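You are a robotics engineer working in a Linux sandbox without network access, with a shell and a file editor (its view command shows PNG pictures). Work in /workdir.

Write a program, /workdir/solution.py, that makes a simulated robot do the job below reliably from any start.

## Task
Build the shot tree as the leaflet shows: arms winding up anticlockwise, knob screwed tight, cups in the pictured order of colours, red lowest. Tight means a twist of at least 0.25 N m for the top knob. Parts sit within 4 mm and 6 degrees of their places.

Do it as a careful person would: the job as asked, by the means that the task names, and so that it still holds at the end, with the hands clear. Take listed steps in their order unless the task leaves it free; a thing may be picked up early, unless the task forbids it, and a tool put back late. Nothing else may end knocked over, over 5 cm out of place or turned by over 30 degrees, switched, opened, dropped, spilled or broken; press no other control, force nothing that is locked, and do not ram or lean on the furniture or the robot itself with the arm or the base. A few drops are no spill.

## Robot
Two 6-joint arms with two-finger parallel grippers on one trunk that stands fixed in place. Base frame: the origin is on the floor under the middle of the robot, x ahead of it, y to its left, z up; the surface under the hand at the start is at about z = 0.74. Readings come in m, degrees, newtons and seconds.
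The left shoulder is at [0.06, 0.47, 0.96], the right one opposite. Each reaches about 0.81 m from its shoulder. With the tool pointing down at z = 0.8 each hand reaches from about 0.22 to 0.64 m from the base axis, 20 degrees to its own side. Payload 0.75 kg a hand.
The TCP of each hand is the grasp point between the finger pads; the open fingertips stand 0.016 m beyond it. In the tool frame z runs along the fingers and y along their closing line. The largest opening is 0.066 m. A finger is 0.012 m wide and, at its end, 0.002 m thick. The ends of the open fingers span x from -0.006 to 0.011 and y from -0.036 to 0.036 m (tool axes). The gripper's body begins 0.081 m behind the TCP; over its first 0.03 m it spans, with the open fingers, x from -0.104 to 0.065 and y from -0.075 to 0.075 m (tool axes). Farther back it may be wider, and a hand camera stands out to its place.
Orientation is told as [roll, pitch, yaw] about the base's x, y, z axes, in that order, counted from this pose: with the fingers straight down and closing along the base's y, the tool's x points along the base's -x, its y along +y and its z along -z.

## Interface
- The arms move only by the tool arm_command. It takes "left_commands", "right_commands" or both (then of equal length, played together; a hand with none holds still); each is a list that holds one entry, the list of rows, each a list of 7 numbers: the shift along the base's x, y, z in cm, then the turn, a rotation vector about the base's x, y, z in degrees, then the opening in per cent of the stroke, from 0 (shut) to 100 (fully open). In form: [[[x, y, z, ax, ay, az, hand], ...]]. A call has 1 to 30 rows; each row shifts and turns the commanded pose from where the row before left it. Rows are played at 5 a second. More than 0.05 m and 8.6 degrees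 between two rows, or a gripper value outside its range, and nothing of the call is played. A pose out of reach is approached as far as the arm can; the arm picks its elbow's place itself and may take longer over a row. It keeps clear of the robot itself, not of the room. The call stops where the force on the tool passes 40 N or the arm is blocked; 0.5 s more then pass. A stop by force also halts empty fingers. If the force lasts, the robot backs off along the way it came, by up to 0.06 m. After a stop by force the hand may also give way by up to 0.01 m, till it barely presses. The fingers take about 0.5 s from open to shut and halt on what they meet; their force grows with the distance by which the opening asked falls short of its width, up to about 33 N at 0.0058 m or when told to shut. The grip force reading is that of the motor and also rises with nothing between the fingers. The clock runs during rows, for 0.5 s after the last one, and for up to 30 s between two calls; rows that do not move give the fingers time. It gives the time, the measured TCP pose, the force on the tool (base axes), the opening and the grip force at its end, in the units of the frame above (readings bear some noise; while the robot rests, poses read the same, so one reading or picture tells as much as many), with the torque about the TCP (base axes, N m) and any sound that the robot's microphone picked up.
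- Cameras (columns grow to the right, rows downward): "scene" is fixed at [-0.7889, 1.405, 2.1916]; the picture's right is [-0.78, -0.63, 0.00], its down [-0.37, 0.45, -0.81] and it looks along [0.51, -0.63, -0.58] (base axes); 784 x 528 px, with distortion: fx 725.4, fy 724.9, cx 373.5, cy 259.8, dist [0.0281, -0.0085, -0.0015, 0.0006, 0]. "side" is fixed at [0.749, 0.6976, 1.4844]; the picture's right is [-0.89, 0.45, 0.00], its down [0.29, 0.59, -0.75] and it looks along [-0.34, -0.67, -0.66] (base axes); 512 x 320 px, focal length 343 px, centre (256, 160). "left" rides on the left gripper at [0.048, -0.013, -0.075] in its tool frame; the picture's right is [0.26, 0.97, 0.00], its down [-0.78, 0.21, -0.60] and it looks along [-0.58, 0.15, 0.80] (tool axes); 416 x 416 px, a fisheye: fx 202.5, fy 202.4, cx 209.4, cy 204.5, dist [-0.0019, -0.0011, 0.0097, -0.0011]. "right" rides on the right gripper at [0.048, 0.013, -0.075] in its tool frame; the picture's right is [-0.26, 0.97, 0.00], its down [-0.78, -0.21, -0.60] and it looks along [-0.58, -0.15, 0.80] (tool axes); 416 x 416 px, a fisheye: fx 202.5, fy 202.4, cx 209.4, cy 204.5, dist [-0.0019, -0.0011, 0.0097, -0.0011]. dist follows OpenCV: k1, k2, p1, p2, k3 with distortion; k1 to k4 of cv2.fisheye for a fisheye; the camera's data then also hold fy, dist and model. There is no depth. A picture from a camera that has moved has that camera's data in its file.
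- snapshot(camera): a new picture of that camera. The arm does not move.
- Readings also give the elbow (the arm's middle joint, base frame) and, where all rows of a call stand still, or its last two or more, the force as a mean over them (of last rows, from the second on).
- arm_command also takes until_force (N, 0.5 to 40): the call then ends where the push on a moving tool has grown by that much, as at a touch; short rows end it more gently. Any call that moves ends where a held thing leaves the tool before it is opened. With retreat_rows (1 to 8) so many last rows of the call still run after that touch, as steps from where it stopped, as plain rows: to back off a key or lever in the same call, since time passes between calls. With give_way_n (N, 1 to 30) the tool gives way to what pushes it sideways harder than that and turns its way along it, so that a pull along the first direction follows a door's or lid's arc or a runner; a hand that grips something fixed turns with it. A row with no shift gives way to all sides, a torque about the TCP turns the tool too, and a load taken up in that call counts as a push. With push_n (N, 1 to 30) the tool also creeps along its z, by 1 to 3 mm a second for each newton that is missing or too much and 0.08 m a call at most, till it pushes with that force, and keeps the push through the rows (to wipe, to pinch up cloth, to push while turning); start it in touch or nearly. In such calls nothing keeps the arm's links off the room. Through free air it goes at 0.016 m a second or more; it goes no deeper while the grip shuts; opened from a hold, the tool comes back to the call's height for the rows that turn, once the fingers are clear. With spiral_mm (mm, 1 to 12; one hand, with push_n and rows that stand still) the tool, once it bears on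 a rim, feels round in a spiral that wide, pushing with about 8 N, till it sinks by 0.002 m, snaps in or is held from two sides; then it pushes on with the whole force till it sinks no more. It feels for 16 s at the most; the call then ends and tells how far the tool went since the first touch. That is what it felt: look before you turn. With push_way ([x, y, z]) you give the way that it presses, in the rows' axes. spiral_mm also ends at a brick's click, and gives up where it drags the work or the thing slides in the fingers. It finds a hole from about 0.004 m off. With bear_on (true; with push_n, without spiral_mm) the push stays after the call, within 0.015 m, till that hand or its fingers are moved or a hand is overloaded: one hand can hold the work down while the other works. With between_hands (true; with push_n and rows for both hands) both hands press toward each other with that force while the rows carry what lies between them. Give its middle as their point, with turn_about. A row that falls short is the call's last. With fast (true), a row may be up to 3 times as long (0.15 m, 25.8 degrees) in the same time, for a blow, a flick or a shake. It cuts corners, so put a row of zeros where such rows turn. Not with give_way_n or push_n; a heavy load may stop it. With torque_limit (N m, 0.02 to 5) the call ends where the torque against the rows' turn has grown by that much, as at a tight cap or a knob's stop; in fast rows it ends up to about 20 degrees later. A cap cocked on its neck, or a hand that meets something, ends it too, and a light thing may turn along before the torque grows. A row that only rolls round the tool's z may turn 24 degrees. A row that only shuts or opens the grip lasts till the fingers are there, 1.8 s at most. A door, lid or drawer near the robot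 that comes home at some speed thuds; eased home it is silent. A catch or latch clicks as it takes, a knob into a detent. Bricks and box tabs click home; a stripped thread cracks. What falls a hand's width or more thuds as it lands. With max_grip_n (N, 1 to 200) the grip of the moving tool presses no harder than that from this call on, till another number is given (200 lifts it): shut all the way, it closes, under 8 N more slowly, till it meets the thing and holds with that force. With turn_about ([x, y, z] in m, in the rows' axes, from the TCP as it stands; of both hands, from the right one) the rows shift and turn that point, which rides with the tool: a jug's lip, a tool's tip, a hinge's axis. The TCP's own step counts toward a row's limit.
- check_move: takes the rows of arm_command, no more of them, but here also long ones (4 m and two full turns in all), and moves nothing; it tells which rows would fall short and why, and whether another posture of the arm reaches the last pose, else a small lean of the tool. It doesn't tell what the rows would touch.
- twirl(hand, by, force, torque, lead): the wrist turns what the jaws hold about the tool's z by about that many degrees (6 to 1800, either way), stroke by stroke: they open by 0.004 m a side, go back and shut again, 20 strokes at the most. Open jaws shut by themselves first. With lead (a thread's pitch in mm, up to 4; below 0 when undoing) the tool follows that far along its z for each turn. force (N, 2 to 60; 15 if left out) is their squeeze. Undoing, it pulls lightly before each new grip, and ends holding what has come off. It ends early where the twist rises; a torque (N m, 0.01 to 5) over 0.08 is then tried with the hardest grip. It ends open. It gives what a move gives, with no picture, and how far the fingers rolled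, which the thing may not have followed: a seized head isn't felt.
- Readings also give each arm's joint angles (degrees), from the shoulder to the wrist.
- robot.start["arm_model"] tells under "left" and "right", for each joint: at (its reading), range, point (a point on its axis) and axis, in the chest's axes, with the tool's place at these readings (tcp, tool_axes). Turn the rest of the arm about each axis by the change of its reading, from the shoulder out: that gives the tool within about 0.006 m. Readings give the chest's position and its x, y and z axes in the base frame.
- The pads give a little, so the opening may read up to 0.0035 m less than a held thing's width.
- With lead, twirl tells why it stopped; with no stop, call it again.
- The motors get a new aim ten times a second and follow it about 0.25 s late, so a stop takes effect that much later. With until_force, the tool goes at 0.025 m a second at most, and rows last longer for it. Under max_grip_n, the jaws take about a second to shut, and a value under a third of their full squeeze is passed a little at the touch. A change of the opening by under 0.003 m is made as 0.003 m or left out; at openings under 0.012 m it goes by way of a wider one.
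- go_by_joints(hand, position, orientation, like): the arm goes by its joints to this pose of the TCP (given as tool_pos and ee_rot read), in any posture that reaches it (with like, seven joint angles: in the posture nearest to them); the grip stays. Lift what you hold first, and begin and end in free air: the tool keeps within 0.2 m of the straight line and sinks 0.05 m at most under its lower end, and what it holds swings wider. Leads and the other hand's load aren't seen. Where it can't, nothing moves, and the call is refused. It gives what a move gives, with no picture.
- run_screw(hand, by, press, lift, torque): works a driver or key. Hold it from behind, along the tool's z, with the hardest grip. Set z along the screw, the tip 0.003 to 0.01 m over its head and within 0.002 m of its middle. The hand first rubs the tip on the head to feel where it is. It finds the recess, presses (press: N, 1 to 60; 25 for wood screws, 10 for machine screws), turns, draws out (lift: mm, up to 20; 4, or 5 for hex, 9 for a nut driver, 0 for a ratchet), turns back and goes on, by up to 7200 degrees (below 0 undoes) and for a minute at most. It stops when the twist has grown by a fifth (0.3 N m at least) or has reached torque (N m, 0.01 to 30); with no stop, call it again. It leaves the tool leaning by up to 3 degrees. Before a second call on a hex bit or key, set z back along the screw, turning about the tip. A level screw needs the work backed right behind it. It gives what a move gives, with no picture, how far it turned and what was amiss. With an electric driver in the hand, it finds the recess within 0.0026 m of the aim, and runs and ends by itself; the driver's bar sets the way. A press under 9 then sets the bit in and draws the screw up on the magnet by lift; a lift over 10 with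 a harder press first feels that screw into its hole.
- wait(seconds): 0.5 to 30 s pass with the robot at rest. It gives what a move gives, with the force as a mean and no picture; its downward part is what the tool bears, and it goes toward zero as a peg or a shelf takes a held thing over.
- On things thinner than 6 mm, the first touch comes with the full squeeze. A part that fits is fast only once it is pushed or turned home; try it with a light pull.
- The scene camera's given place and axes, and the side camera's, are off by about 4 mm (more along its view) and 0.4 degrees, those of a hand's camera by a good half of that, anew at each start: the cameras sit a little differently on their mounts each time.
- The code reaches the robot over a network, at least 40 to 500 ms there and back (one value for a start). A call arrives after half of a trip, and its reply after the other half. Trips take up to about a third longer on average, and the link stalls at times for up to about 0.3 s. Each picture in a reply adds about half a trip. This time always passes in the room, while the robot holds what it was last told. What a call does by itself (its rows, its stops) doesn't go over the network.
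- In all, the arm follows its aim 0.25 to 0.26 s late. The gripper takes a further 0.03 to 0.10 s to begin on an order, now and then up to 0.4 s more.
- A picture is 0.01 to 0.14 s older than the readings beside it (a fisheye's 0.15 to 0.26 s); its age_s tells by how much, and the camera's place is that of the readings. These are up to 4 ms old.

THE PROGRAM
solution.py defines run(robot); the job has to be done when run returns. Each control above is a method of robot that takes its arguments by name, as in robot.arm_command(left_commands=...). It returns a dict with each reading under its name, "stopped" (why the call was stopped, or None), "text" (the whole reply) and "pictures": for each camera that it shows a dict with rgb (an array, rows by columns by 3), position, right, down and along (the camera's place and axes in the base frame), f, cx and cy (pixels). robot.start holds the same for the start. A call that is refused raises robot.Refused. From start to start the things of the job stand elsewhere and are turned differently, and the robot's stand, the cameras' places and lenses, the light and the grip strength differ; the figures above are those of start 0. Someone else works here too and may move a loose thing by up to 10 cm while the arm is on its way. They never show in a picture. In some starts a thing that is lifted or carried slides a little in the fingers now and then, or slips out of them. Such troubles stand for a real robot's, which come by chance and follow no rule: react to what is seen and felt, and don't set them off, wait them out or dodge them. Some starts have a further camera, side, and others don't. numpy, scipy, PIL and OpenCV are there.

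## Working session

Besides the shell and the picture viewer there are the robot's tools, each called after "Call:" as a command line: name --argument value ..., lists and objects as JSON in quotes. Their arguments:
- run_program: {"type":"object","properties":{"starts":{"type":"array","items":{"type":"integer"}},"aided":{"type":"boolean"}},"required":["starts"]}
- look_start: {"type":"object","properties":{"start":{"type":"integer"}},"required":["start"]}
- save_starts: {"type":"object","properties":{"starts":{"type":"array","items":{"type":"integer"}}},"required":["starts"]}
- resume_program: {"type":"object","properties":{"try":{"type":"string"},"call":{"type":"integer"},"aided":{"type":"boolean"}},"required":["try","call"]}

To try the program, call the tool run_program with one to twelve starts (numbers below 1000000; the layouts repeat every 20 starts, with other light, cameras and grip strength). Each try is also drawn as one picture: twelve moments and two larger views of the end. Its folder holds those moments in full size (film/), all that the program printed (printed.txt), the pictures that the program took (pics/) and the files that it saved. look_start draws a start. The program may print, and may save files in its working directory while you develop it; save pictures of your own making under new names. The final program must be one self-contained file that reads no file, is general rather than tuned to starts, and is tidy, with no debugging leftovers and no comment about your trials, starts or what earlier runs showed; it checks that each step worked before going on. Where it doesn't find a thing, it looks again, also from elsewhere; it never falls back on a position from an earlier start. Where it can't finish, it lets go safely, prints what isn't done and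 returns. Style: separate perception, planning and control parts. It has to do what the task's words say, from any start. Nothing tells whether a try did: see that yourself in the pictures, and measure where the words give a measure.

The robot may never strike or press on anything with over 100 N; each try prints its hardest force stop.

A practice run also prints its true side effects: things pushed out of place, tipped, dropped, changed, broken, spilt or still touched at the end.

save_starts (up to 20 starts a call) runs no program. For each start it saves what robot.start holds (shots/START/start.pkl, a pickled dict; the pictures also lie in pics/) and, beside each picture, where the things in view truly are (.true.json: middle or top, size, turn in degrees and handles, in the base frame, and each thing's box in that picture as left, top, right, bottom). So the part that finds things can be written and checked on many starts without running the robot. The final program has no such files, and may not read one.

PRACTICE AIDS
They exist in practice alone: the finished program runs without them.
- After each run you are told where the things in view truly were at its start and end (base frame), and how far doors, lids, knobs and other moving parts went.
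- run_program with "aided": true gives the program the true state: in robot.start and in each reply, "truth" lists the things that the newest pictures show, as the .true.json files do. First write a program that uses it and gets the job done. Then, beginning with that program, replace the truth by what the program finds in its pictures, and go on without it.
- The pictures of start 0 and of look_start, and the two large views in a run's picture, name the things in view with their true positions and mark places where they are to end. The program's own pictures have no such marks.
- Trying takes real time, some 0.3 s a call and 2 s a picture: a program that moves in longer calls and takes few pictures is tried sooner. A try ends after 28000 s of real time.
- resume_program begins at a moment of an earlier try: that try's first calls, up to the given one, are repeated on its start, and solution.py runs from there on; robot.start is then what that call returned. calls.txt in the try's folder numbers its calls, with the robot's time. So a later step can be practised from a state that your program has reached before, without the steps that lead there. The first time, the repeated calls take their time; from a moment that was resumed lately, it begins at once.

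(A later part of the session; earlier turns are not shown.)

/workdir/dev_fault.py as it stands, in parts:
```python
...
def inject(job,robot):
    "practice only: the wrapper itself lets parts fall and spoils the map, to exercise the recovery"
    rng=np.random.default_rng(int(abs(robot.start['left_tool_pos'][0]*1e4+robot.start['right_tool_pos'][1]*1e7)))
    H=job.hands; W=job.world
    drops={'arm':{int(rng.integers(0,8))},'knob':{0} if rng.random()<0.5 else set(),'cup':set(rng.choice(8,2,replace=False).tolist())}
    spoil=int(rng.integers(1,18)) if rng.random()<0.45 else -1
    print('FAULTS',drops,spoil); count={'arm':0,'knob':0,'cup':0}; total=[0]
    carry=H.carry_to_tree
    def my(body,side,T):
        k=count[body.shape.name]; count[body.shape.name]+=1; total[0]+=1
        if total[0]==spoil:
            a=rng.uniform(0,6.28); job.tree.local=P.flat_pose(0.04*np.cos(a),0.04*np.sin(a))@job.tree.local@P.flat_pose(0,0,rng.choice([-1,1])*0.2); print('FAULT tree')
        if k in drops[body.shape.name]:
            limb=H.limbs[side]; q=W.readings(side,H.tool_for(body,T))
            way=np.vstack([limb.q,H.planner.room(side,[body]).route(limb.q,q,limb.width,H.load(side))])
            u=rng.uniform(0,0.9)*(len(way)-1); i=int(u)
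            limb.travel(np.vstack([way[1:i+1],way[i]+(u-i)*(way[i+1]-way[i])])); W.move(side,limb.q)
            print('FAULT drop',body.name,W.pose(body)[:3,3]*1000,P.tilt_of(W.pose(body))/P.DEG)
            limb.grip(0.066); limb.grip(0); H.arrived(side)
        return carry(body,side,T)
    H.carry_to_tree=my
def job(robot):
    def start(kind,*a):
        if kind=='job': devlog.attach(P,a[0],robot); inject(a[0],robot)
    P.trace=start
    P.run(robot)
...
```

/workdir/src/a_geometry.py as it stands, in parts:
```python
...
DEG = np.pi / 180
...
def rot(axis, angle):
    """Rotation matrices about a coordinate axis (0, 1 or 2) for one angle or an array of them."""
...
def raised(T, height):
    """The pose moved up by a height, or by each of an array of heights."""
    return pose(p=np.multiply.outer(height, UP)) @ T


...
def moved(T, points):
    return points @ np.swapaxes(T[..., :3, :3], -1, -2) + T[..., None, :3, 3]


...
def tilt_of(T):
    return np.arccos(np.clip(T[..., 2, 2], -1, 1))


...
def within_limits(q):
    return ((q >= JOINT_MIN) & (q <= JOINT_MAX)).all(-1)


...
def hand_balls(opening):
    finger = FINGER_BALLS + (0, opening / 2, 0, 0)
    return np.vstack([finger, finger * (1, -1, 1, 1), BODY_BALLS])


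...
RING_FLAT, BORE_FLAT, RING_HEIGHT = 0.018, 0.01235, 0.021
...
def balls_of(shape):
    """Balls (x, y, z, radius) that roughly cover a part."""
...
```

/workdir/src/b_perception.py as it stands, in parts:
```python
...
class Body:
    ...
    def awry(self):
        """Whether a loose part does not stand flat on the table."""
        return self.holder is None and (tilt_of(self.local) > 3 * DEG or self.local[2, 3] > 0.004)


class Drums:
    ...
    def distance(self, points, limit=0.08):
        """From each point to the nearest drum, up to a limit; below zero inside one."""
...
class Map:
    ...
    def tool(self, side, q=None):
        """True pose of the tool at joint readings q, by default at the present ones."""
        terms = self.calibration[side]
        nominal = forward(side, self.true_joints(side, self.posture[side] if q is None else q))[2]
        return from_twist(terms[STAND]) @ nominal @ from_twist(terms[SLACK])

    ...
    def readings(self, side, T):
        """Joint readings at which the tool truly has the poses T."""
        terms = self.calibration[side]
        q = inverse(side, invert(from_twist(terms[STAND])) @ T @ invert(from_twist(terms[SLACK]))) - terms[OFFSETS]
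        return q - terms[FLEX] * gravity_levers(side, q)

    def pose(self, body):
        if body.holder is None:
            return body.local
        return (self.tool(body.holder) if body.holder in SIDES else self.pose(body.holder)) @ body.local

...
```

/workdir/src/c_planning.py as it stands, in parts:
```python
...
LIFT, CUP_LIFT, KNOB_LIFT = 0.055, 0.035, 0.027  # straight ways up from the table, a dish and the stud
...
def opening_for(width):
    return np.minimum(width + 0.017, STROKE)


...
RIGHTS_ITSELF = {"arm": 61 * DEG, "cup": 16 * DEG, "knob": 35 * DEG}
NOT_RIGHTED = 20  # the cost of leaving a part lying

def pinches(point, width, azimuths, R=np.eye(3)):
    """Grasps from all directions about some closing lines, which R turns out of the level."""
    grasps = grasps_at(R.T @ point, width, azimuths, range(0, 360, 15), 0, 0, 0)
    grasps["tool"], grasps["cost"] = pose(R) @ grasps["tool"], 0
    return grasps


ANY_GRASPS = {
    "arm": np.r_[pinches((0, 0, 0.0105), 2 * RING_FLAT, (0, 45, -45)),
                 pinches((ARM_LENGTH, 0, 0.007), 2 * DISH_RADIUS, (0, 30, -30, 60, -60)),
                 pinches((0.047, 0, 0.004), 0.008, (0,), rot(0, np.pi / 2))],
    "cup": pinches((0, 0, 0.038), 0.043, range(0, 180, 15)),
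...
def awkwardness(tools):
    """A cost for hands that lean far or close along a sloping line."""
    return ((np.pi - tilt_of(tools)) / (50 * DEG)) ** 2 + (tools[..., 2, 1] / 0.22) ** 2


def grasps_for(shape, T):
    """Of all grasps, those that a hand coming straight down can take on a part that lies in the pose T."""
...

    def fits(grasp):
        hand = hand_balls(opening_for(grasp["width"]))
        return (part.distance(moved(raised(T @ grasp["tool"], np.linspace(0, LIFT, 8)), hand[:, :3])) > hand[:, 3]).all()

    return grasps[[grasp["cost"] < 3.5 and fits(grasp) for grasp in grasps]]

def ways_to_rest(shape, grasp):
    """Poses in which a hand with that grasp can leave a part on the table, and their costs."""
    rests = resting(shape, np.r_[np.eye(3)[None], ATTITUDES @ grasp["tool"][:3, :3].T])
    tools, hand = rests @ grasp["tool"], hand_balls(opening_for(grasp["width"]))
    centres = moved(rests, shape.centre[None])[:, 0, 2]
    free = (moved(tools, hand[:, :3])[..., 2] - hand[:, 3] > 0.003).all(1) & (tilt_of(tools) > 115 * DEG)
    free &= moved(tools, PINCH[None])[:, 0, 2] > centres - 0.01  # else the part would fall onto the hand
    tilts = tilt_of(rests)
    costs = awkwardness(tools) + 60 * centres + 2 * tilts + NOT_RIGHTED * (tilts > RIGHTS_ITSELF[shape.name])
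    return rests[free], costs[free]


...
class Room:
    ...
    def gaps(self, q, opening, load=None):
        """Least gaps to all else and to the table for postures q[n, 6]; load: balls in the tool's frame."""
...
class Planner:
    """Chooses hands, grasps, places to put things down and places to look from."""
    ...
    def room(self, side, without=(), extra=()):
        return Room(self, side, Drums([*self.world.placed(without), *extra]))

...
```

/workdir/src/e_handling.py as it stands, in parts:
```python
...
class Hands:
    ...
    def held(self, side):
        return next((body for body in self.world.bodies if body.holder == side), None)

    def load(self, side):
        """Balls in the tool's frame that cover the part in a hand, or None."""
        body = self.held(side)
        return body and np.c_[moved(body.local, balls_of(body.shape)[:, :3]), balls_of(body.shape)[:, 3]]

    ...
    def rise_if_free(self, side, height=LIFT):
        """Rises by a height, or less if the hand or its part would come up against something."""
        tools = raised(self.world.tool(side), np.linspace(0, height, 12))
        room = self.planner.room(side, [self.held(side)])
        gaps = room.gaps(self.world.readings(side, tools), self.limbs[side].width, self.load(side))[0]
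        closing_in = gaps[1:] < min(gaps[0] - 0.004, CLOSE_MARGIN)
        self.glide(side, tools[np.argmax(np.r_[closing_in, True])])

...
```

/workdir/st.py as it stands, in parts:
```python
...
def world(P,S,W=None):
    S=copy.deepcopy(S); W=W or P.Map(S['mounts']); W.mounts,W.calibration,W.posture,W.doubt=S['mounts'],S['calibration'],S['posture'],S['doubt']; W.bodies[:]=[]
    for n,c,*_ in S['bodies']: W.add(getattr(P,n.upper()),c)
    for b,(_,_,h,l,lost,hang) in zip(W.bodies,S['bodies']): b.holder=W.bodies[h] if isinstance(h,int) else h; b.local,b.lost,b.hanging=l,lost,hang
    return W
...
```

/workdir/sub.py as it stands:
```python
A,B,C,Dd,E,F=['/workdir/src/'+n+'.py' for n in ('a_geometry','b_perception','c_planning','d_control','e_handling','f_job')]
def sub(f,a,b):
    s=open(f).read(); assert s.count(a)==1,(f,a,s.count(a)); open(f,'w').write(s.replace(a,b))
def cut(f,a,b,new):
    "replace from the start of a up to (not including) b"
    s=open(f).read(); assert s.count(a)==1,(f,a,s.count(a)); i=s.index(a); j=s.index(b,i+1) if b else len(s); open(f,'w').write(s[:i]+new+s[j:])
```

```bash
cd /workdir; cat > y10.py <<'EOF'
import pickle,sys,numpy as np,harness,st,cv2
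P=harness.load(); D=P.DEG
def top(W,size=500,extra=()):
    im=np.full((size,size,3),255,np.uint8); f=lambda p:np.c_[size/2-p[:,1]*size/1.1,size-(p[:,0]-0.0)*size/1.1].astype(np.int32)
    for b in W.bodies:
        for pc in [p for l in b.shape.layers for p in l]:
            cv2.polylines(im,[cv2.convexHull(f(P.moved(W.pose(b),pc)))],True,(0,0,255) if b.awry() else (255,0,0) if b.holder in P.SIDES else (0,0,0))
    return im
ims=[]
for s in sys.argv[1:]:
    S=pickle.load(open('states/y9_%s.pkl'%s,'rb')); W=st.world(P,S); pl=P.Planner(W); pl.extent.__dict__.update(S['extent']); ims.append(top(W)); cv2.putText(ims[-1],s,(5,20),0,0.6,(0,0,0))
    b=[b for b in W.bodies if b.awry()][0]; g=P.grasps_for(b.shape,b.local); print(s,len(g),np.unique(g['width'],return_counts=True))
    for side in P.SIDES:
        T=b.local@g['tool']; q=W.readings(side,T); R=pl.room(side,[b]); gp=R.gaps(q,0.025)
        print(side,'lim',P.within_limits(q).sum(),'gaps',np.sort(gp[0][P.within_limits(q)&(gp[1]>0.002)])[::-1][:6]*1000)
    for h in W.bodies:
        if h.holder in P.SIDES:
            side=h.holder; q=W.posture[side]; R=pl.room(side,[h]); load=np.c_[P.moved(h.local,P.balls_of(h.shape)[:,:3]),P.balls_of(h.shape)[:,3]]
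            print('held',W.pose(h)[:3,3],[R.gaps(W.readings(side,P.raised(W.tool(side),z))[None],0.036,load)[0]*1000 for z in np.arange(0,0.06,0.01)])
cv2.imwrite('v/a.png',np.vstack([np.hstack(ims[:2]),np.hstack(ims[2:4])]))
EOF
python3 y10.py 5 26 17 36
```

```text
5 14 (array([0.01]), array([14]))
right lim 0 gaps []
left lim 0 gaps []
26 14 (array([0.01]), array([14]))
right lim 0 gaps []
left lim 0 gaps []
17 14 (array([0.01]), array([14]))
right lim 0 gaps []
left lim 9 gaps [-0.7  -0.7  -0.78 -0.78 -0.88 -0.88]
held [ 0.53  0.17 -0.  ] [array([4.83]), array([-5.16]), array([-8.8]), array([1.18]), array([11.18]), array([21.18])]
36 14 (array([0.01]), array([14]))
right lim 5 gaps [2.78 2.78 2.66 2.66 2.49]
left lim 0 gaps []
held [ 0.61 -0.32 -0.  ] [array([-0.38]), array([-9.42]), array([-9.37]), array([0.24]), array([7.3]), array([13.98])]
```

View /workdir/v/a.png

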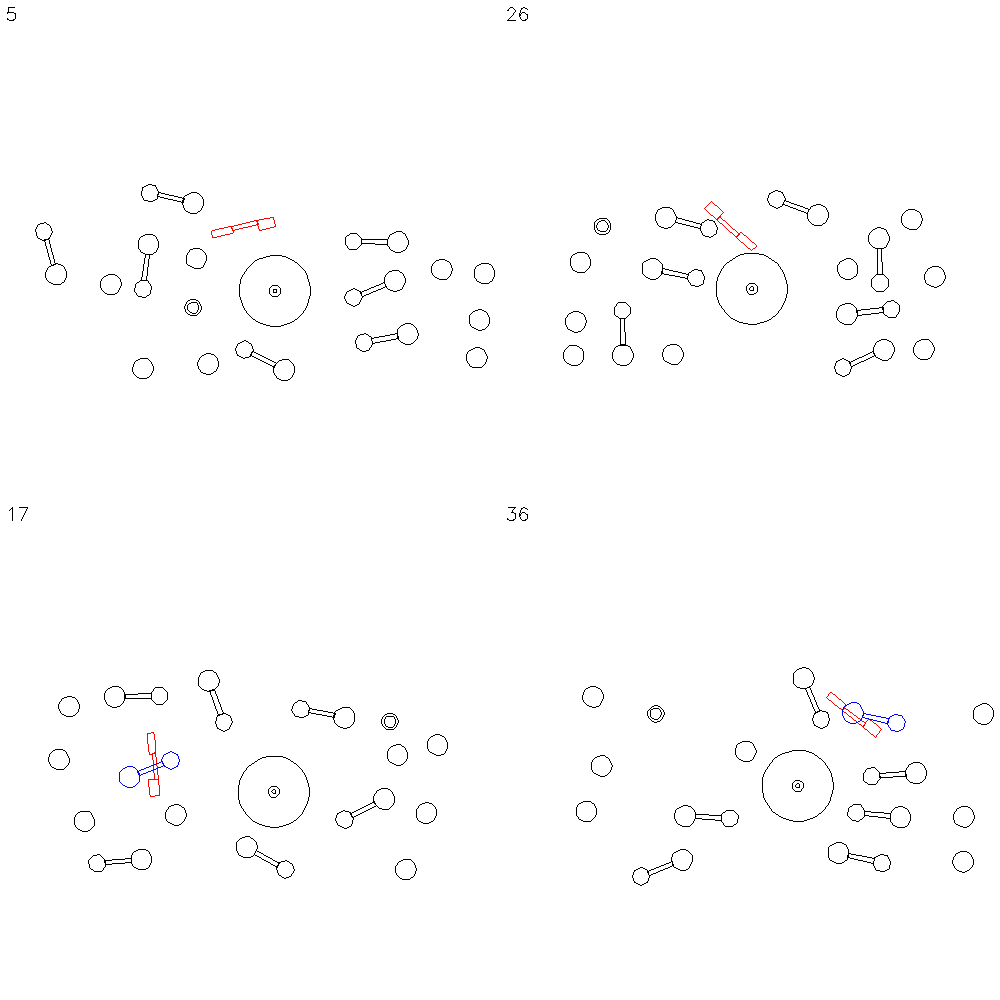

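```bash
cd /workdir; cat > ed6.py <<'EOF'
from sub import *
sub(C,'''                 pinches((0.047, 0, 0.004), 0.008, (0,), rot(0, np.pi / 2))],''','''                 pinches((0.047, 0, 0.004), 0.008, (0,), ON_ITS_SIDE),
                 pinches((0, 0.013, 0.0105), RING_HEIGHT, (0,), ON_ITS_SIDE),
                 pinches((0, -0.013, 0.0105), RING_HEIGHT, (0,), ON_ITS_SIDE)],''')
sub(C,'''ANY_GRASPS = {''','''ON_ITS_SIDE = rot(0, np.pi / 2)
ANY_GRASPS = {''')
sub(C,'''    def fits(grasp):
        hand = hand_balls(opening_for(grasp["width"]))
        return (part.distance(moved(raised(T @ grasp["tool"], np.linspace(0, LIFT, 8)), hand[:, :3])) > hand[:, 3]).all()

    return grasps[[grasp["cost"] < 3.5 and fits(grasp) for grasp in grasps]]''','''    def fits(grasp):
        hand, tools = hand_balls(opening_for(grasp["width"])), raised(T @ grasp["tool"], np.linspace(0, LIFT, 8))
        return tilt_of(tools[0]) > 105 * DEG and (part.distance(moved(tools, hand[:, :3])) > hand[:, 3]).all()

    return grasps[[grasp["cost"] < 9 and fits(grasp) for grasp in grasps]]''')
sub(C,'NOT_RIGHTED = 20 ','NOT_RIGHTED = 25 ')
sub(E,'''        """Rises by a height, or less if the hand or its part would come up against something."""''','''        """Rises by a height, or less if the hand or its part would come up against the tree or a standing part."""''')
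sub(E,'''        room = self.planner.room(side, [self.held(side)])
        gaps = room.gaps(''','''        room = self.planner.room(side, [self.held(side), *(body for body in self.world.bodies if body.awry())])
        gaps = room.gaps(''')
s=open('dev_fault.py').read()
s=s.replace("""    drops={'arm':{int(rng.integers(0,8))},'knob':{0} if rng.random()<0.5 else set(),'cup':set(rng.choice(8,2,replace=False).tolist())}
    spoil=int(rng.integers(1,18)) if rng.random()<0.45 else -1""","""    drops={'arm':set(range(0,12,2)),'knob':set(),'cup':set()}; spoil=-1
    todo=job.to_do; job.to_do=lambda:todo()[:1] if count['arm']<12 and len(job.stack)<7 else []; job.inspect=lambda:[]""")
s=s.replace("    print('FAULTS',drops,spoil); count={'arm':0,'knob':0,'cup':0}; total=[0]","    print('FAULTS',drops,spoil); count={'arm':0,'knob':0,'cup':0}; total=[0]; P.MOST_TRIES=30; P.MOST_STEPS=22")
s=s.replace("u=rng.uniform(0,0.9)","u=rng.uniform(0,0.8)")
open('dev_drop.py','w').write(s)
EOF
PYTHONPATH=. python3 ed6.py; (python3 y9.py "[5,26]+list(range(40,55))" arm 1 > y9a.txt 2>&1 &) ; python3 y9.py "[17,36]+list(range(60,75))" arm 1 > y9b.txt 2>&1; sleep 5; cat y9a.txt y9b.txt | cut -c1-220; cat dev_drop.py | sed -n 5,14p
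```

```text
5 arm rest 3 [0.6  0.01] yaw 102 cpu 1 ok [green cup False cost 0.2 tilt 0.0] greL w43 0.0 [arm True cost 10.9 tilt 15] armL w46 5.3
26 arm rest 3 [0.6  0.04] yaw -131 cpu 0 FAILED [arm True cost inf tilt None] [arm True cost inf tilt None] [arm True cost inf tilt None]
40 arm rest 2 [0.55 0.4 ] yaw 21 cpu 0 ok [arm True cost 15.1 tilt 52] armL w8 0.0
41 arm rest 2 [ 0.62 -0.14] yaw -175 cpu 0 ok [arm True cost 11.7 tilt 30] armR w46 4.6
42 arm rest 1 [0.44 0.32] yaw 70 cpu 3 ok [arm True cost 35.5 tilt 165] armL w46 0.1 [arm True cost 10.8 tilt 45] armL w36 1.6
43 arm rest 2 [ 0.28 -0.43] yaw -58 cpu 0 ok [arm True cost 11.7 tilt 30] armR w46 4.6
44 arm rest 3 [0.4  0.16] yaw -138 cpu 0 ok [arm True cost 10.9 tilt 15] armR w46 4.9
45 arm rest 3 [0.52 0.31] yaw -99 cpu 0 ok [arm True cost 15.1 tilt 52] armL w21 0.0
46 arm rest 2 [ 0.65 -0.37] yaw -133 cpu 0 ok [arm True cost 13.2 tilt 45] armR w46 5.1
47 arm rest 1 [0.58 0.26] yaw 19 cpu 1 ok [arm True cost 35.5 tilt 165] armL w46 0.1 [arm True cost 11.2 tilt 60] armL w36 0.9
48 arm rest 1 [0.53 0.33] yaw 32 cpu 0 ok [arm True cost 11.0 tilt 60] armL w46 1.5
49 arm rest 1 [0.56 0.39] yaw 24 cpu 2 ok [arm True cost 35.5 tilt 165] armL w46 0.1 [arm True cost 11.2 tilt 60] armL w36 0.9
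50 arm rest 3 [0.36 0.13] yaw 23 cpu 0 ok [arm True cost 10.9 tilt 15] armL w46 4.9
51 arm rest 2 [ 0.39 -0.22] yaw 80 cpu 0 ok [arm True cost 15.1 tilt 52] armR w8 0.0
52 arm rest 3 [0.49 0.42] yaw 143 cpu 0 ok [arm True cost 12.9 tilt 45] armL w46 4.8
53 arm rest 3 [ 0.56 -0.15] yaw -24 cpu 0 ok [arm True cost 15.1 tilt 52] armR w21 0.0
54 arm rest 1 [ 0.48 -0.38] yaw 27 cpu 0 ok [arm True cost 13.7 tilt 60] armR w46 4.1
17 arm rest 3 [0.52 0.21] yaw 5 cpu 0 ok [arm True cost 11.6 tilt 15] armL w46 6.1
36 arm rest 2 [ 0.63 -0.23] yaw 51 cpu 0 ok [arm True cost 15.1 tilt 52] armR w21 0.0
60 arm rest 1 [ 0.27 -0.4 ] yaw 176 cpu 1 ok [arm True cost 36.8 tilt 165] armR w46 1.1 [arm True cost 11.6 tilt 60] armR w36 1.4
61 arm rest 2 [0.58 0.15] yaw -104 cpu 0 ok [arm True cost 11.0 tilt 15] armL w46 5.4
62 arm rest 2 [0.55 0.38] yaw -175 cpu 0 ok [arm True cost 13.4 tilt 45] armL w46 4.6
63 arm rest 2 [ 0.68 -0.27] yaw -178 cpu 0 ok [arm True cost 11.7 tilt 15] armR w46 5.7
64 arm rest 2 [ 0.62 -0.37] yaw -5 cpu 0 ok [arm True cost 15.1 tilt 52] armR w8 0.0
65 arm rest 1 [ 0.28 -0.32] yaw -176 cpu 1 ok [arm True cost 35.8 tilt 165] armR w46 0.2 [arm True cost 10.8 tilt 45] armR w36 1.6
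66 arm rest 3 [0.59 0.03] yaw 49 cpu 0 ok [arm True cost 11.2 tilt 15] armL w46 5.7
67 arm rest 3 [0.62 0.42] yaw -101 cpu 0 ok [arm True cost 12.3 tilt 30] armL w46 4.6
68 arm rest 2 [0.67 0.17] yaw 46 cpu 2 ok [blue cup False cost 0.1 tilt 0.0] bluL w43 0.0 [arm True cost 42.9 tilt 135] armL w46 7.2 [arm True cost 8.5 tilt 30] armL w46 0.8
69 arm rest 1 [0.61 0.16] yaw 84 cpu 2 ok [arm True cost 35.6 tilt 165] armL w46 0.2 [arm True cost 11.2 tilt 60] armL w36 0.9
70 arm rest 2 [ 0.57 -0.04] yaw 74 cpu 0 ok [arm True cost 14.5 tilt 60] armL w46 4.9
71 arm rest 3 [0.48 0.23] yaw -131 cpu 0 ok [arm True cost 16.2 tilt 52] armL w8 0.8
72 arm rest 3 [ 0.26 -0.24] yaw 41 cpu 0 ok [arm True cost 10.8 tilt 15] armR w46 5.3
73 arm rest 3 [0.33 0.31] yaw -99 cpu 0 ok [arm True cost 10.9 tilt 15] armL w46 4.9
74 arm rest 1 [0.48 0.42] yaw 41 cpu 2 ok [arm True cost 35.6 tilt 180] armL w46 0.0 [arm True cost 11.5 tilt 60] armL w46 1.9
P=harness.load()
def inject(job,robot):
    "practice only: the wrapper itself lets parts fall and spoils the map, to exercise the recovery"
    rng=np.random.default_rng(int(abs(robot.start['left_tool_pos'][0]*1e4+robot.start['right_tool_pos'][1]*1e7)))
    H=job.hands; W=job.world
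    drops={'arm':set(range(0,12,2)),'knob':set(),'cup':set()}; spoil=-1
    todo=job.to_do; job.to_do=lambda:todo()[:1] if count['arm']<12 and len(job.stack)<7 else []; job.inspect=lambda:[]
    print('FAULTS',drops,spoil); count={'arm':0,'knob':0,'cup':0}; total=[0]; P.MOST_TRIES=30; P.MOST_STEPS=22
    carry=H.carry_to_tree
    def my(body,side,T):
```

```bash
cd /workdir; cat > ed7.py <<'EOF'
from sub import *
sub(C,'costs = awkwardness(tools) + 60 * centres','costs = 0.25 * awkwardness(tools) + 60 * centres')
EOF
PYTHONPATH=. python3 ed7.py; (python3 y9.py "[3,4,8,13,23,38]+list(range(40,48))" all > y9a.txt 2>&1 &) ; python3 y9.py "list(range(60,75))" arm > y9b.txt 2>&1; sleep 5; cat y9a.txt y9b.txt | cut -c1-220; python3 fake.py "range(0,2)"; python3 build.py | grep -v top; cp dev_drop.py solution.py; cp -r src old/src_034
```

```text
3 cup rest 2 [0.36 0.27] yaw 29 cpu 2 ok [green cup True cost 33.7 tilt 90] greL w43 0.4 [green cup True cost 6.0 tilt 0.0] greL w43 0.4
4 knob rest 2 [0.47 0.43] yaw -150 cpu 3 ok [knob True cost 33.4 tilt 90] knoL w36 0.4 [knob True cost 5.6 tilt 15] knoL w36 0.1
8 cup rest 2 [ 0.63 -0.1 ] yaw -22 cpu 7 ok [arm False cost 2.2 tilt 0.0] armR w36 1.7 [red cup True cost 33.7 tilt 90] redR w43 0.4 [red cup True cost 6.9 tilt 15] redR w43 0.5
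13 cup rest 2 [0.26 0.37] yaw 174 cpu 2 ok [blue cup True cost 33.9 tilt 90] bluL w43 0.6 [blue cup True cost 6.0 tilt 0.0] bluL w43 0.4
23 cup rest 1 [0.35 0.19] yaw 169 cpu 0 ok [pink cup True cost 6.2 tilt 0.0] pinL w43 0.7
38 cup rest 1 [ 0.65 -0.41] yaw -59 cpu 0 ok [purple cup True cost 7.9 tilt 15] purR w43 1.5
40 arm rest 2 [0.55 0.4 ] yaw 21 cpu 0 ok [arm True cost 8.8 tilt 52] armL w8 0.0
41 arm rest 2 [ 0.62 -0.14] yaw -175 cpu 0 ok [arm True cost 9.5 tilt 52] armR w8 0.6
42 arm rest 1 [0.44 0.32] yaw 70 cpu 2 ok [arm True cost 35.4 tilt 90] armL w46 0.8 [arm True cost 5.6 tilt 15] armL w46 0.1
43 cup rest 2 [ 0.28 -0.43] yaw 121 cpu 3 ok [green cup True cost 33.7 tilt 90] greR w43 0.4 [green cup True cost 6.1 tilt 0.0] greR w43 0.4
44 knob rest 2 [0.33 0.32] yaw -121 cpu 3 ok [knob True cost 33.6 tilt 90] knoL w36 0.5 [knob True cost 5.6 tilt 15] knoL w36 0.1
60 arm rest 1 [ 0.27 -0.4 ] yaw 176 cpu 1 ok [arm True cost 36.7 tilt 165] armR w46 1.1 [arm True cost 10.5 tilt 60] armR w36 1.4
61 arm rest 2 [0.58 0.15] yaw -104 cpu 0 ok [arm True cost 9.4 tilt 52] armL w21 0.6
62 arm rest 2 [0.55 0.38] yaw -175 cpu 0 ok [arm True cost 8.8 tilt 52] armL w8 0.0
63 arm rest 2 [ 0.68 -0.27] yaw -178 cpu 0 ok [arm True cost 11.1 tilt 15] armR w46 5.7
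64 arm rest 2 [ 0.62 -0.37] yaw -5 cpu 0 ok [arm True cost 8.8 tilt 52] armR w8 0.0
65 arm rest 1 [ 0.28 -0.32] yaw -176 cpu 1 ok [arm True cost 35.7 tilt 180] armR w46 0.1 [arm True cost 10.0 tilt 60] armR w46 1.5
66 arm rest 3 [0.59 0.03] yaw 49 cpu 0 ok [arm True cost 10.9 tilt 15] armL w46 5.7
67 arm rest 3 [0.62 0.42] yaw -101 cpu 0 ok [arm True cost 8.8 tilt 52] armL w8 0.0
68 arm rest 2 [0.67 0.17] yaw 46 cpu 4 ok [blue cup False cost 0.1 tilt 0.0] bluL w43 0.0 [arm True cost 41.9 tilt 90] armL w46 7.2 [arm True cost 5.6 tilt 15] armL w46 0.1
69 arm rest 1 [0.61 0.16] yaw 84 cpu 2 ok [arm True cost 35.6 tilt 165] armL w46 0.2 [arm True cost 10.1 tilt 60] armL w36 0.9
70 arm rest 2 [ 0.57 -0.04] yaw 74 cpu 0 ok [arm True cost 9.0 tilt 52] armR w21 0.2
71 arm rest 3 [0.48 0.23] yaw -131 cpu 0 ok [arm True cost 9.7 tilt 52] armL w8 0.8
72 arm rest 3 [ 0.26 -0.24] yaw 41 cpu 0 ok [arm True cost 8.9 tilt 52] armR w8 0.1
73 arm rest 3 [0.33 0.31] yaw -99 cpu 0 ok [arm True cost 8.9 tilt 52] armL w21 0.1
74 arm rest 1 [0.48 0.42] yaw 41 cpu 3 ok [arm True cost 35.4 tilt 105] armL w46 0.1 [arm True cost 5.9 tilt 15] armR w46 0.4
0 [ 0.47 -0.01] 90 calls 395 cpu 17 armL0.5 armR0.5 armL0.6 armR0.5 armR0.5 armL3.8 armR0.0 > armR0.5 armL0.7 knoL0.5 arc100 knoR0.9 redR1.0 oraL0.0 yelR0.0 greL0.0 teaR0.0 bluL0.0 > bluR0.0 purR0.6 pinL0.0
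1 [ 0.47 -0.01] 90 calls 386 cpu 20 armL0.6 armR0.8 armL0.8 armR0.5 armR0.5 armR0.5 armL0.6 armR2.9 > armR0.9 knoR0.2 arc100 knoR0.9 redR1.0 oraL1.1 yelR0.0 greL0.0 teaR0.0 bluL0.0 > bluR0.0 purR0.6 pinL0.0
once only: []
lines 2243 long: []
```

Call:
run_program --starts '[700,703,706,711,713,715]'

```text
start 700: the program ran to its end; ended at 1107 s after 519 calls; force stops 0; side effects: tree arm was dropped, not set down; tree arm was dropped, not set down; tree arm was dropped, not set down; tree arm was dropped, not set down; picture: runs/034_start700/film.png
truly, at the start (base frame, m): tree arm middle [0.305, 0.145, 0.75], turned 78.0 degrees; red shot cup middle [0.278, -0.439, 0.768], turned -15.0 degrees; tree arm middle [0.301, -0.27, 0.75], turned -52.0 degrees; orange shot cup middle [0.51, 0.302, 0.768], turned 92.0 degrees; tree arm middle [0.416, 0.19, 0.75], turned -120.0 degrees; yellow shot cup middle [0.608, -0.299, 0.768], turned 170.0 degrees; tree arm middle [0.409, -0.276, 0.75], turned -96.0 degrees; green shot cup middle [0.347, 0.368, 0.768], turned -111.0 degrees; tree arm middle [0.621, 0.023, 0.75], turned -72.0 degrees; teal shot cup middle [0.376, -0.423, 0.768], turned 168.0 degrees; tree arm middle [0.528, -0.207, 0.75], turned 90.0 degrees; blue shot cup middle [0.651, 0.315, 0.768], turned 21.0 degrees; tree arm middle [0.586, 0.186, 0.75], turned 117.0 degrees; purple shot cup middle [0.466, -0.401, 0.768], turned 168.0 degrees; tree arm middle [0.603, -0.139, 0.75], turned 86.0 degrees; pink shot cup middle [0.437, 0.42, 0.768], turned 134.0 degrees
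truly, at the end (base frame, m): tree arm middle [0.465, 0.042, 0.784], turned 90.0 degrees; red shot cup middle [0.278, -0.439, 0.768], turned -15.0 degrees; tree arm middle [0.429, 0.026, 0.805], turned 135.0 degrees; orange shot cup middle [0.51, 0.302, 0.768], turned 92.0 degrees; tree arm middle [0.666, 0.071, 0.75], turned -58.0 degrees; yellow shot cup middle [0.608, -0.299, 0.768], turned 170.0 degrees; tree arm middle [0.414, -0.01, 0.826], turned -180.0 degrees; green shot cup middle [0.347, 0.368, 0.768], turned -111.0 degrees; tree arm middle [0.638, 0.027, 0.75], turned -70.0 degrees; teal shot cup middle [0.376, -0.425, 0.768], turned 170.0 degrees; tree arm middle [0.465, -0.061, 0.868], turned -90.0 degrees; blue shot cup middle [0.651, 0.315, 0.768], turned 21.0 degrees; tree arm middle [0.429, -0.046, 0.847], turned -135.0 degrees; purple shot cup middle [0.467, -0.406, 0.768], turned 169.0 degrees; tree arm middle [0.409, -0.375, 0.75], turned 18.0 degrees; pink shot cup middle [0.437, 0.42, 0.768], turned 134.0 degrees
Setback: the arm slipped out of the left hand
Setback: the arm slipped out of the right hand
Setback: the arm slipped out of the right hand
Setback: the arm slipped out of the right hand
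Setback: the arm slipped out of the right hand
Setback: the arm slipped out of the right hand
Setback: the arm slipped out of the right hand
Setback: the arm slipped out of the left hand
The shot tree is built.
calls 520 real 998 cpu 146

start 703: the program ran to its end; ended at 1581 s after 623 calls; force stops 0; side effects: tree arm was dropped, not set down; tree arm was dropped, not set down; tree arm was dropped, not set down; tree arm was dropped, not set down; picture: runs/034_start703/film.png
truly, at the start (base frame, m): tree arm middle [0.531, 0.466, 0.75], turned -10.0 degrees; red shot cup middle [0.326, -0.337, 0.768], turned 44.0 degrees; tree arm middle [0.301, -0.169, 0.75], turned 100.0 degrees; orange shot cup middle [0.353, 0.327, 0.768], turned -166.0 degrees; tree arm middle [0.497, 0.187, 0.75], turned 180.0 degrees; yellow shot cup middle [0.64, -0.305, 0.768], turned 135.0 degrees; tree arm middle [0.392, -0.221, 0.75], turned -90.0 degrees; green shot cup middle [0.514, 0.273, 0.768], turned -33.0 degrees; tree arm middle [0.624, 0.049, 0.75], turned 98.0 degrees; teal shot cup middle [0.562, -0.33, 0.768], turned 158.0 degrees; tree arm middle [0.502, -0.203, 0.75], turned -79.0 degrees; blue shot cup middle [0.715, 0.393, 0.768], turned 38.0 degrees; tree arm middle [0.68, 0.196, 0.75], turned 35.0 degrees; purple shot cup middle [0.459, -0.498, 0.768], turned -66.0 degrees; tree arm middle [0.607, -0.173, 0.75], turned 99.0 degrees; pink shot cup middle [0.311, 0.435, 0.768], turned -18.0 degrees
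truly, at the end (base frame, m): tree arm middle [0.428, 0.026, 0.805], turned 135.0 degrees; red shot cup middle [0.326, -0.337, 0.768], turned 44.0 degrees; tree arm middle [0.414, -0.01, 0.826], turned -180.0 degrees; orange shot cup middle [0.353, 0.327, 0.768], turned -166.0 degrees; tree arm middle [0.429, -0.046, 0.847], turned -135.0 degrees; yellow shot cup middle [0.64, -0.305, 0.768], turned 135.0 degrees; tree arm middle [0.465, 0.042, 0.784], turned 90.0 degrees; green shot cup middle [0.514, 0.273, 0.768], turned -33.0 degrees; tree arm middle [0.501, -0.046, 0.89], turned -45.0 degrees; teal shot cup middle [0.441, -0.315, 0.768], turned 116.0 degrees; tree arm middle [0.465, -0.061, 0.868], turned -90.0 degrees; blue shot cup middle [0.715, 0.393, 0.768], turned 38.0 degrees; tree arm middle [0.35, 0.142, 0.75], turned -151.0 degrees; purple shot cup middle [0.459, -0.498, 0.768], turned -66.0 degrees; tree arm middle [0.55, -0.026, 0.748], turned -96.0 degrees; pink shot cup middle [0.311, 0.435, 0.768], turned -18.0 degrees
Setback: the arm slipped out of the right hand
Setback: the arm is not where it was
Setback: cannot make out how the teal cup lies
Setback: the arm is not where it was
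Setback: the arm is not where it was
Setback: the arm slipped out of the right hand
Setback: the arm slipped out of the right hand
Setback: the arm slipped out of the left hand
Setback: the arm slipped out of the left hand
Setback: the arm slipped out of the left hand
Setback: the arm is not where it was
The shot tree is built.
calls 624 real 1280 cpu 196

start 706: the program ran to its end; ended at 840 s after 425 calls; force stops 0; side effects: none; picture: runs/034_start706/film.png
truly, at the start (base frame, m): tree arm middle [0.365, 0.28, 0.75], turned -179.0 degrees; red shot cup middle [0.617, -0.356, 0.768], turned 123.0 degrees; tree arm middle [0.312, -0.252, 0.75], turned -67.0 degrees; orange shot cup middle [0.392, 0.383, 0.768], turned -112.0 degrees; tree arm middle [0.297, 0.035, 0.75], turned -132.0 degrees; yellow shot cup middle [0.491, -0.407, 0.768], turned 173.0 degrees; tree arm middle [0.414, -0.26, 0.75], turned 96.0 degrees; green shot cup middle [0.318, 0.388, 0.768], turned 67.0 degrees; tree arm middle [0.499, 0.169, 0.75], turned 78.0 degrees; teal shot cup middle [0.508, -0.215, 0.768], turned 9.0 degrees; tree arm middle [0.529, -0.285, 0.75], turned 1.0 degrees; blue shot cup middle [0.32, 0.169, 0.768], turned -136.0 degrees; tree arm middle [0.61, 0.14, 0.75], turned 76.0 degrees; purple shot cup middle [0.331, -0.383, 0.768], turned 116.0 degrees; tree arm middle [0.643, -0.106, 0.75], turned -111.0 degrees; pink shot cup middle [0.523, 0.373, 0.768], turned -130.0 degrees
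truly, at the end (base frame, m): tree arm middle [0.466, -0.061, 0.826], turned -90.0 degrees; red shot cup middle [0.617, -0.356, 0.768], turned 123.0 degrees; tree arm middle [0.429, -0.046, 0.805], turned -135.0 degrees; orange shot cup middle [0.392, 0.383, 0.768], turned -112.0 degrees; tree arm middle [0.414, -0.009, 0.784], turned -180.0 degrees; yellow shot cup middle [0.491, -0.407, 0.768], turned 173.0 degrees; tree arm middle [0.517, -0.01, 0.868], turned 0.0 degrees; green shot cup middle [0.318, 0.388, 0.768], turned 67.0 degrees; tree arm middle [0.502, -0.046, 0.847], turned -45.0 degrees; teal shot cup middle [0.518, -0.225, 0.768], turned 9.0 degrees; tree arm middle [0.529, -0.285, 0.75], turned 1.0 degrees; blue shot cup middle [0.32, 0.169, 0.768], turned -136.0 degrees; tree arm middle [0.304, -0.077, 0.75], turned 87.0 degrees; purple shot cup middle [0.331, -0.383, 0.768], turned 116.0 degrees; tree arm middle [0.502, 0.027, 0.892], turned 45.0 degrees; pink shot cup middle [0.523, 0.373, 0.768], turned -130.0 degrees
Setback: the arm slipped out of the left hand
Setback: the arm slipped out of the right hand
Setback: the arm slipped out of the left hand
Setback: the arm slipped out of the left hand
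Setback: the arm slipped out of the right hand
Setback: the arm slipped out of the right hand
The shot tree is built.
calls 426 real 802 cpu 95

start 711: the program ran to its end; ended at 754 s after 354 calls; force stops 0; side effects: tree arm was dropped, not set down; tree arm was dropped, not set down; picture: runs/034_start711/film.png
truly, at the start (base frame, m): tree arm middle [0.323, 0.012, 0.75], turned -91.0 degrees; red shot cup middle [0.652, -0.467, 0.768], turned 75.0 degrees; tree arm middle [0.328, -0.334, 0.75], turned -93.0 degrees; orange shot cup middle [0.386, 0.232, 0.768], turned 69.0 degrees; tree arm middle [0.362, -0.158, 0.75], turned 58.0 degrees; yellow shot cup middle [0.467, -0.527, 0.768], turned -163.0 degrees; tree arm middle [0.426, -0.328, 0.75], turned -92.0 degrees; green shot cup middle [0.528, 0.093, 0.768], turned 138.0 degrees; tree arm middle [0.671, -0.087, 0.75], turned -79.0 degrees; teal shot cup middle [0.583, -0.513, 0.768], turned 176.0 degrees; tree arm middle [0.527, -0.302, 0.75], turned 85.0 degrees; blue shot cup middle [0.393, 0.158, 0.768], turned -153.0 degrees; tree arm middle [0.655, 0.239, 0.75], turned -27.0 degrees; purple shot cup middle [0.375, -0.457, 0.768], turned 104.0 degrees; tree arm middle [0.62, -0.339, 0.75], turned -96.0 degrees; pink shot cup middle [0.479, 0.286, 0.768], turned 1.0 degrees
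truly, at the end (base frame, m): tree arm middle [0.567, -0.11, 0.889], turned 0.0 degrees; red shot cup middle [0.652, -0.467, 0.768], turned 75.0 degrees; tree arm middle [0.515, -0.161, 0.847], turned -90.0 degrees; orange shot cup middle [0.386, 0.232, 0.768], turned 69.0 degrees; tree arm middle [0.714, 0.015, 0.75], turned -148.0 degrees; yellow shot cup middle [0.467, -0.527, 0.768], turned -163.0 degrees; tree arm middle [0.464, -0.109, 0.805], turned 179.0 degrees; green shot cup middle [0.528, 0.093, 0.768], turned 138.0 degrees; tree arm middle [0.552, -0.146, 0.868], turned -45.0 degrees; teal shot cup middle [0.581, -0.515, 0.768], turned 177.0 degrees; tree arm middle [0.48, -0.073, 0.784], turned 134.0 degrees; blue shot cup middle [0.393, 0.158, 0.768], turned -153.0 degrees; tree arm middle [0.655, 0.239, 0.75], turned -27.0 degrees; purple shot cup middle [0.375, -0.457, 0.768], turned 104.0 degrees; tree arm middle [0.479, -0.146, 0.826], turned -135.0 degrees; pink shot cup middle [0.479, 0.286, 0.768], turned 1.0 degrees
Setback: the arm slipped out of the right hand
Setback: the arm slipped out of the right hand
Setback: the arm slipped out of the right hand
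Setback: the arm slipped out of the right hand
Setback: the arm slipped out of the right hand
Setback: the arm slipped out of the right hand
The shot tree is built.
calls 355 real 675 cpu 68

start 713: the program ran to its end; ended at 853 s after 405 calls; force stops 0; side effects: none; picture: runs/034_start713/film.png
truly, at the start (base frame, m): tree arm middle [0.332, 0.289, 0.75], turned 23.0 degrees; red shot cup middle [0.429, -0.374, 0.768], turned 9.0 degrees; tree arm middle [0.307, -0.153, 0.75], turned 66.0 degrees; orange shot cup middle [0.308, 0.407, 0.768], turned -117.0 degrees; tree arm middle [0.318, 0.035, 0.75], turned -78.0 degrees; yellow shot cup middle [0.56, -0.429, 0.768], turned 56.0 degrees; tree arm middle [0.417, -0.217, 0.75], turned -91.0 degrees; green shot cup middle [0.468, 0.37, 0.768], turned -164.0 degrees; tree arm middle [0.489, 0.219, 0.75], turned 91.0 degrees; teal shot cup middle [0.429, -0.499, 0.768], turned -28.0 degrees; tree arm middle [0.532, -0.248, 0.75], turned -114.0 degrees; blue shot cup middle [0.545, 0.406, 0.768], turned 86.0 degrees; tree arm middle [0.609, 0.268, 0.75], turned -44.0 degrees; purple shot cup middle [0.34, -0.33, 0.768], turned 157.0 degrees; tree arm middle [0.648, -0.031, 0.75], turned 50.0 degrees; pink shot cup middle [0.655, 0.14, 0.768], turned 44.0 degrees
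truly, at the end (base frame, m): tree arm middle [0.332, 0.289, 0.75], turned 23.0 degrees; red shot cup middle [0.429, -0.374, 0.768], turned 9.0 degrees; tree arm middle [0.414, -0.009, 0.826], turned 179.0 degrees; orange shot cup middle [0.308, 0.407, 0.768], turned -117.0 degrees; tree arm middle [0.465, -0.061, 0.868], turned -90.0 degrees; yellow shot cup middle [0.56, -0.429, 0.768], turned 56.0 degrees; tree arm middle [0.429, 0.027, 0.805], turned 135.0 degrees; green shot cup middle [0.468, 0.37, 0.768], turned -164.0 degrees; tree arm middle [0.465, 0.042, 0.784], turned 90.0 degrees; teal shot cup middle [0.429, -0.499, 0.768], turned -28.0 degrees; tree arm middle [0.429, -0.046, 0.847], turned -135.0 degrees; blue shot cup middle [0.545, 0.406, 0.768], turned 86.0 degrees; tree arm middle [0.502, -0.046, 0.889], turned -45.0 degrees; purple shot cup middle [0.34, -0.33, 0.768], turned 157.0 degrees; tree arm middle [0.508, -0.428, 0.75], turned -106.0 degrees; pink shot cup middle [0.653, 0.161, 0.768], turned 15.0 degrees
Setback: the arm slipped out of the left hand
Setback: the arm slipped out of the left hand
Setback: the arm slipped out of the left hand
Setback: the arm slipped out of the right hand
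Setback: the arm slipped out of the left hand
Setback: the arm slipped out of the left hand
The shot tree is built.
calls 406 real 769 cpu 94

start 715: the program ran to its end; ended at 1309 s after 514 calls; force stops 1, the hardest at 40 N; side effects: tree arm was dropped, not set down; tree arm was dropped, not set down; tree arm was dropped, not set down; picture: runs/034_start715/film.png
truly, at the start (base frame, m): tree arm middle [0.316, 0.094, 0.75], turned -109.0 degrees; red shot cup middle [0.474, -0.398, 0.768], turned -171.0 degrees; tree arm middle [0.325, -0.19, 0.75], turned -97.0 degrees; orange shot cup middle [0.42, 0.41, 0.768], turned 86.0 degrees; tree arm middle [0.402, 0.201, 0.75], turned 87.0 degrees; yellow shot cup middle [0.573, -0.15, 0.768], turned 47.0 degrees; tree arm middle [0.412, -0.192, 0.75], turned -92.0 degrees; green shot cup middle [0.538, 0.322, 0.768], turned -154.0 degrees; tree arm middle [0.495, 0.168, 0.75], turned 79.0 degrees; teal shot cup middle [0.35, -0.441, 0.768], turned 44.0 degrees; tree arm middle [0.484, -0.236, 0.75], turned -90.0 degrees; blue shot cup middle [0.455, 0.316, 0.768], turned 163.0 degrees; tree arm middle [0.664, 0.273, 0.75], turned 100.0 degrees; purple shot cup middle [0.285, -0.367, 0.768], turned 78.0 degrees; tree arm middle [0.581, -0.335, 0.75], turned -68.0 degrees; pink shot cup middle [0.626, 0.062, 0.768], turned 59.0 degrees
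truly, at the end (base frame, m): tree arm middle [0.29, -0.077, 0.75], turned -72.0 degrees; red shot cup middle [0.474, -0.398, 0.768], turned -171.0 degrees; tree arm middle [0.429, -0.047, 0.805], turned -135.0 degrees; orange shot cup middle [0.42, 0.41, 0.768], turned 86.0 degrees; tree arm middle [0.501, -0.046, 0.847], turned -45.0 degrees; yellow shot cup middle [0.573, -0.15, 0.768], turned 47.0 degrees; tree arm middle [0.436, -0.26, 0.75], turned -102.0 degrees; green shot cup middle [0.538, 0.322, 0.768], turned -154.0 degrees; tree arm middle [0.414, -0.011, 0.784], turned -179.0 degrees; teal shot cup middle [0.35, -0.441, 0.768], turned 44.0 degrees; tree arm middle [0.646, -0.006, 0.794], turned 178.0 degrees; blue shot cup middle [0.455, 0.316, 0.768], turned 163.0 degrees; tree arm middle [0.664, 0.273, 0.75], turned 100.0 degrees; purple shot cup middle [0.285, -0.367, 0.768], turned 78.0 degrees; tree arm middle [0.465, -0.061, 0.826], turned -90.0 degrees; pink shot cup middle [0.314, 0.106, 0.768], turned -30.0 degrees
pped: stopped in row 6 (right hand): the force on the tool passed its limit at 40 N (the readings are from after the stop); the commanded pose is now the measured one
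Setback: the arm slipped out of the right hand
Setback: the arm slipped out of the right hand
Setback: the arm slipped out of the right hand
Setback: the arm slipped out of the right hand
Setback: the arm slipped out of the left hand
Setback: the arm slipped out of the left hand
Setback: the arm slipped out of the right hand
Setback: cannot make out how the arm lies
Setback: cannot make out how the arm lies
Setback: cannot make out how the arm lies
Setback: cannot make out how the arm lies
Setback: cannot make out how the arm lies
Setback: cannot make out how the arm lies
Setback: cannot make out how the arm lies
Setback: cannot make out how the arm lies
Setback: cannot make out how the arm lies
Not done: arm 5 on the post
calls 515 real 1120 cpu 215
```

```bash
cd /workdir; for s in 700 703 706 711 713 715; do echo == $s; grep -E "FAULT drop|clear away|TROUBLE" runs/034_start$s/out.txt | grep -v "slipped" | cut -c1-110 | uniq -f1 | head -24; done
```

```text
== 700
FAULT drop arm [537.34 139.48 153.39] 49.99514706213046
FAULT drop arm [509.49 -44.07 285.85] 9.235648013507593
c127 clear away arm True 35.5714 180.0
c155 clear away arm True 35.4362 165.0
c187 clear away arm True 35.1219 90.0
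FAULT drop arm [ 421.32 -224.21   52.08] 0.11786288661795549
FAULT drop arm [ 472.   -137.05  134.33] 44.373628430969795
c294 clear away arm True 8.8216 52.0
FAULT drop arm [394.66 108.62 257.37] 49.90492049340546
FAULT drop arm [404.88  39.71 240.91] 6.800625224464259
== 703
FAULT drop arm [293.66  -3.13 252.24] 38.99577473980491
c81 clear away arm True 10.6262 60.0
c81 TROUBLE the arm is not where it was
c102 TROUBLE cannot make out how the teal cup lies
c136 clear away arm True 10.7853 60.0
c136 TROUBLE the arm is not where it was
c153 clear away arm True 10.9817 60.0
c153 TROUBLE the arm is not where it was
c181 clear away arm True 10.7523 60.0
FAULT drop arm [503.49 -30.6  279.05] 7.35757707175095
c269 clear away arm True inf None
FAULT drop arm [514.4  -71.04 215.03] 49.54409152989149
c310 clear away arm True inf None
FAULT drop arm [362.55 161.69  62.25] 24.54173554582681
c375 clear away arm True inf None
c435 clear away arm True 5.3682 15.0
c467 clear away arm True inf None
FAULT drop arm [412.99 168.46 158.16] 13.0266586568621
c504 clear away arm True inf None
FAULT drop arm [659.72 108.92 271.81] 71.44901928419146
c546 clear away arm True inf None
c546 clear away arm False 2.0371 0.0
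c562 clear away arm True 7.6671 0.0
c565 TROUBLE the arm is not where it was
== 706
FAULT drop arm [495.32 113.69  58.83] 11.78071976430227
FAULT drop arm [ 448.71 -273.86   86.43] 19.282818776952194
FAULT drop arm [484.34 238.79  92.11] 15.193361867034218
FAULT drop arm [454.09 107.58 177.01] 42.22313413897242
c231 clear away arm True 6.0892 0.0
FAULT drop arm [ 318.29 -115.13   96.61] 22.184973930709585
FAULT drop arm [ 495.61 -212.08  205.04] 31.027220182852517
== 711
c43 clear away arm False 5.426 0.0
FAULT drop arm [ 511.6  -129.89  303.37] 12.71700185894542
FAULT drop arm [397.55  17.67 310.01] 62.43751482379403
c115 clear away arm False inf None
FAULT drop arm [429.99  58.89 305.07] 22.790876044933515
c170 clear away arm False inf None
FAULT drop arm [ 364.6  -265.57   82.01] 2.625727361784474
FAULT drop arm [ 512.7  -392.19  104.82] 6.39814533863491
FAULT drop arm [456.31 -27.79 323.94] 60.808689041424884
== 713
c42 clear away arm False 1.2479 0.0
FAULT drop arm [313.37  76.14  55.97] 3.4362480961773
FAULT drop arm [308.66  68.41  54.32] 8.009434560800313
FAULT drop arm [417.73 211.54  55.12] 0.592162929535313
FAULT drop arm [ 570.76 -164.17  103.88] 4.566405432169837
FAULT drop arm [402.19 103.91 292.13] 17.57737309087458
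c307 clear away arm True 13.9823 60.0
FAULT drop arm [620.06 160.77 183.6 ] 9.365801878702769
== 715
FAULT drop arm [448.06 -49.56 231.77] 63.871179857556406
c63 clear away arm True 13.8144 60.0
c93 clear away arm True 3.9973 0.0
c104 TROUBLE the right arm was stopped: stopped in row 6 (right hand): the force on the tool passed its limit 
FAULT drop arm [ 462.78 -219.61   87.92] 21.45880683595819
FAULT drop arm [481.16 -53.16 270.34] 11.419640528731758
c212 clear away arm True 5.2221 15.0
FAULT drop arm [418.94  55.71 276.72] 18.5890038508156
c280 clear away pink cup False 0.4791 0.0
c301 clear away arm False 3.4794 0.0
FAULT drop arm [473.96 -32.88 272.69] 6.635513037787646
c404 TROUBLE cannot make out how the arm lies
```

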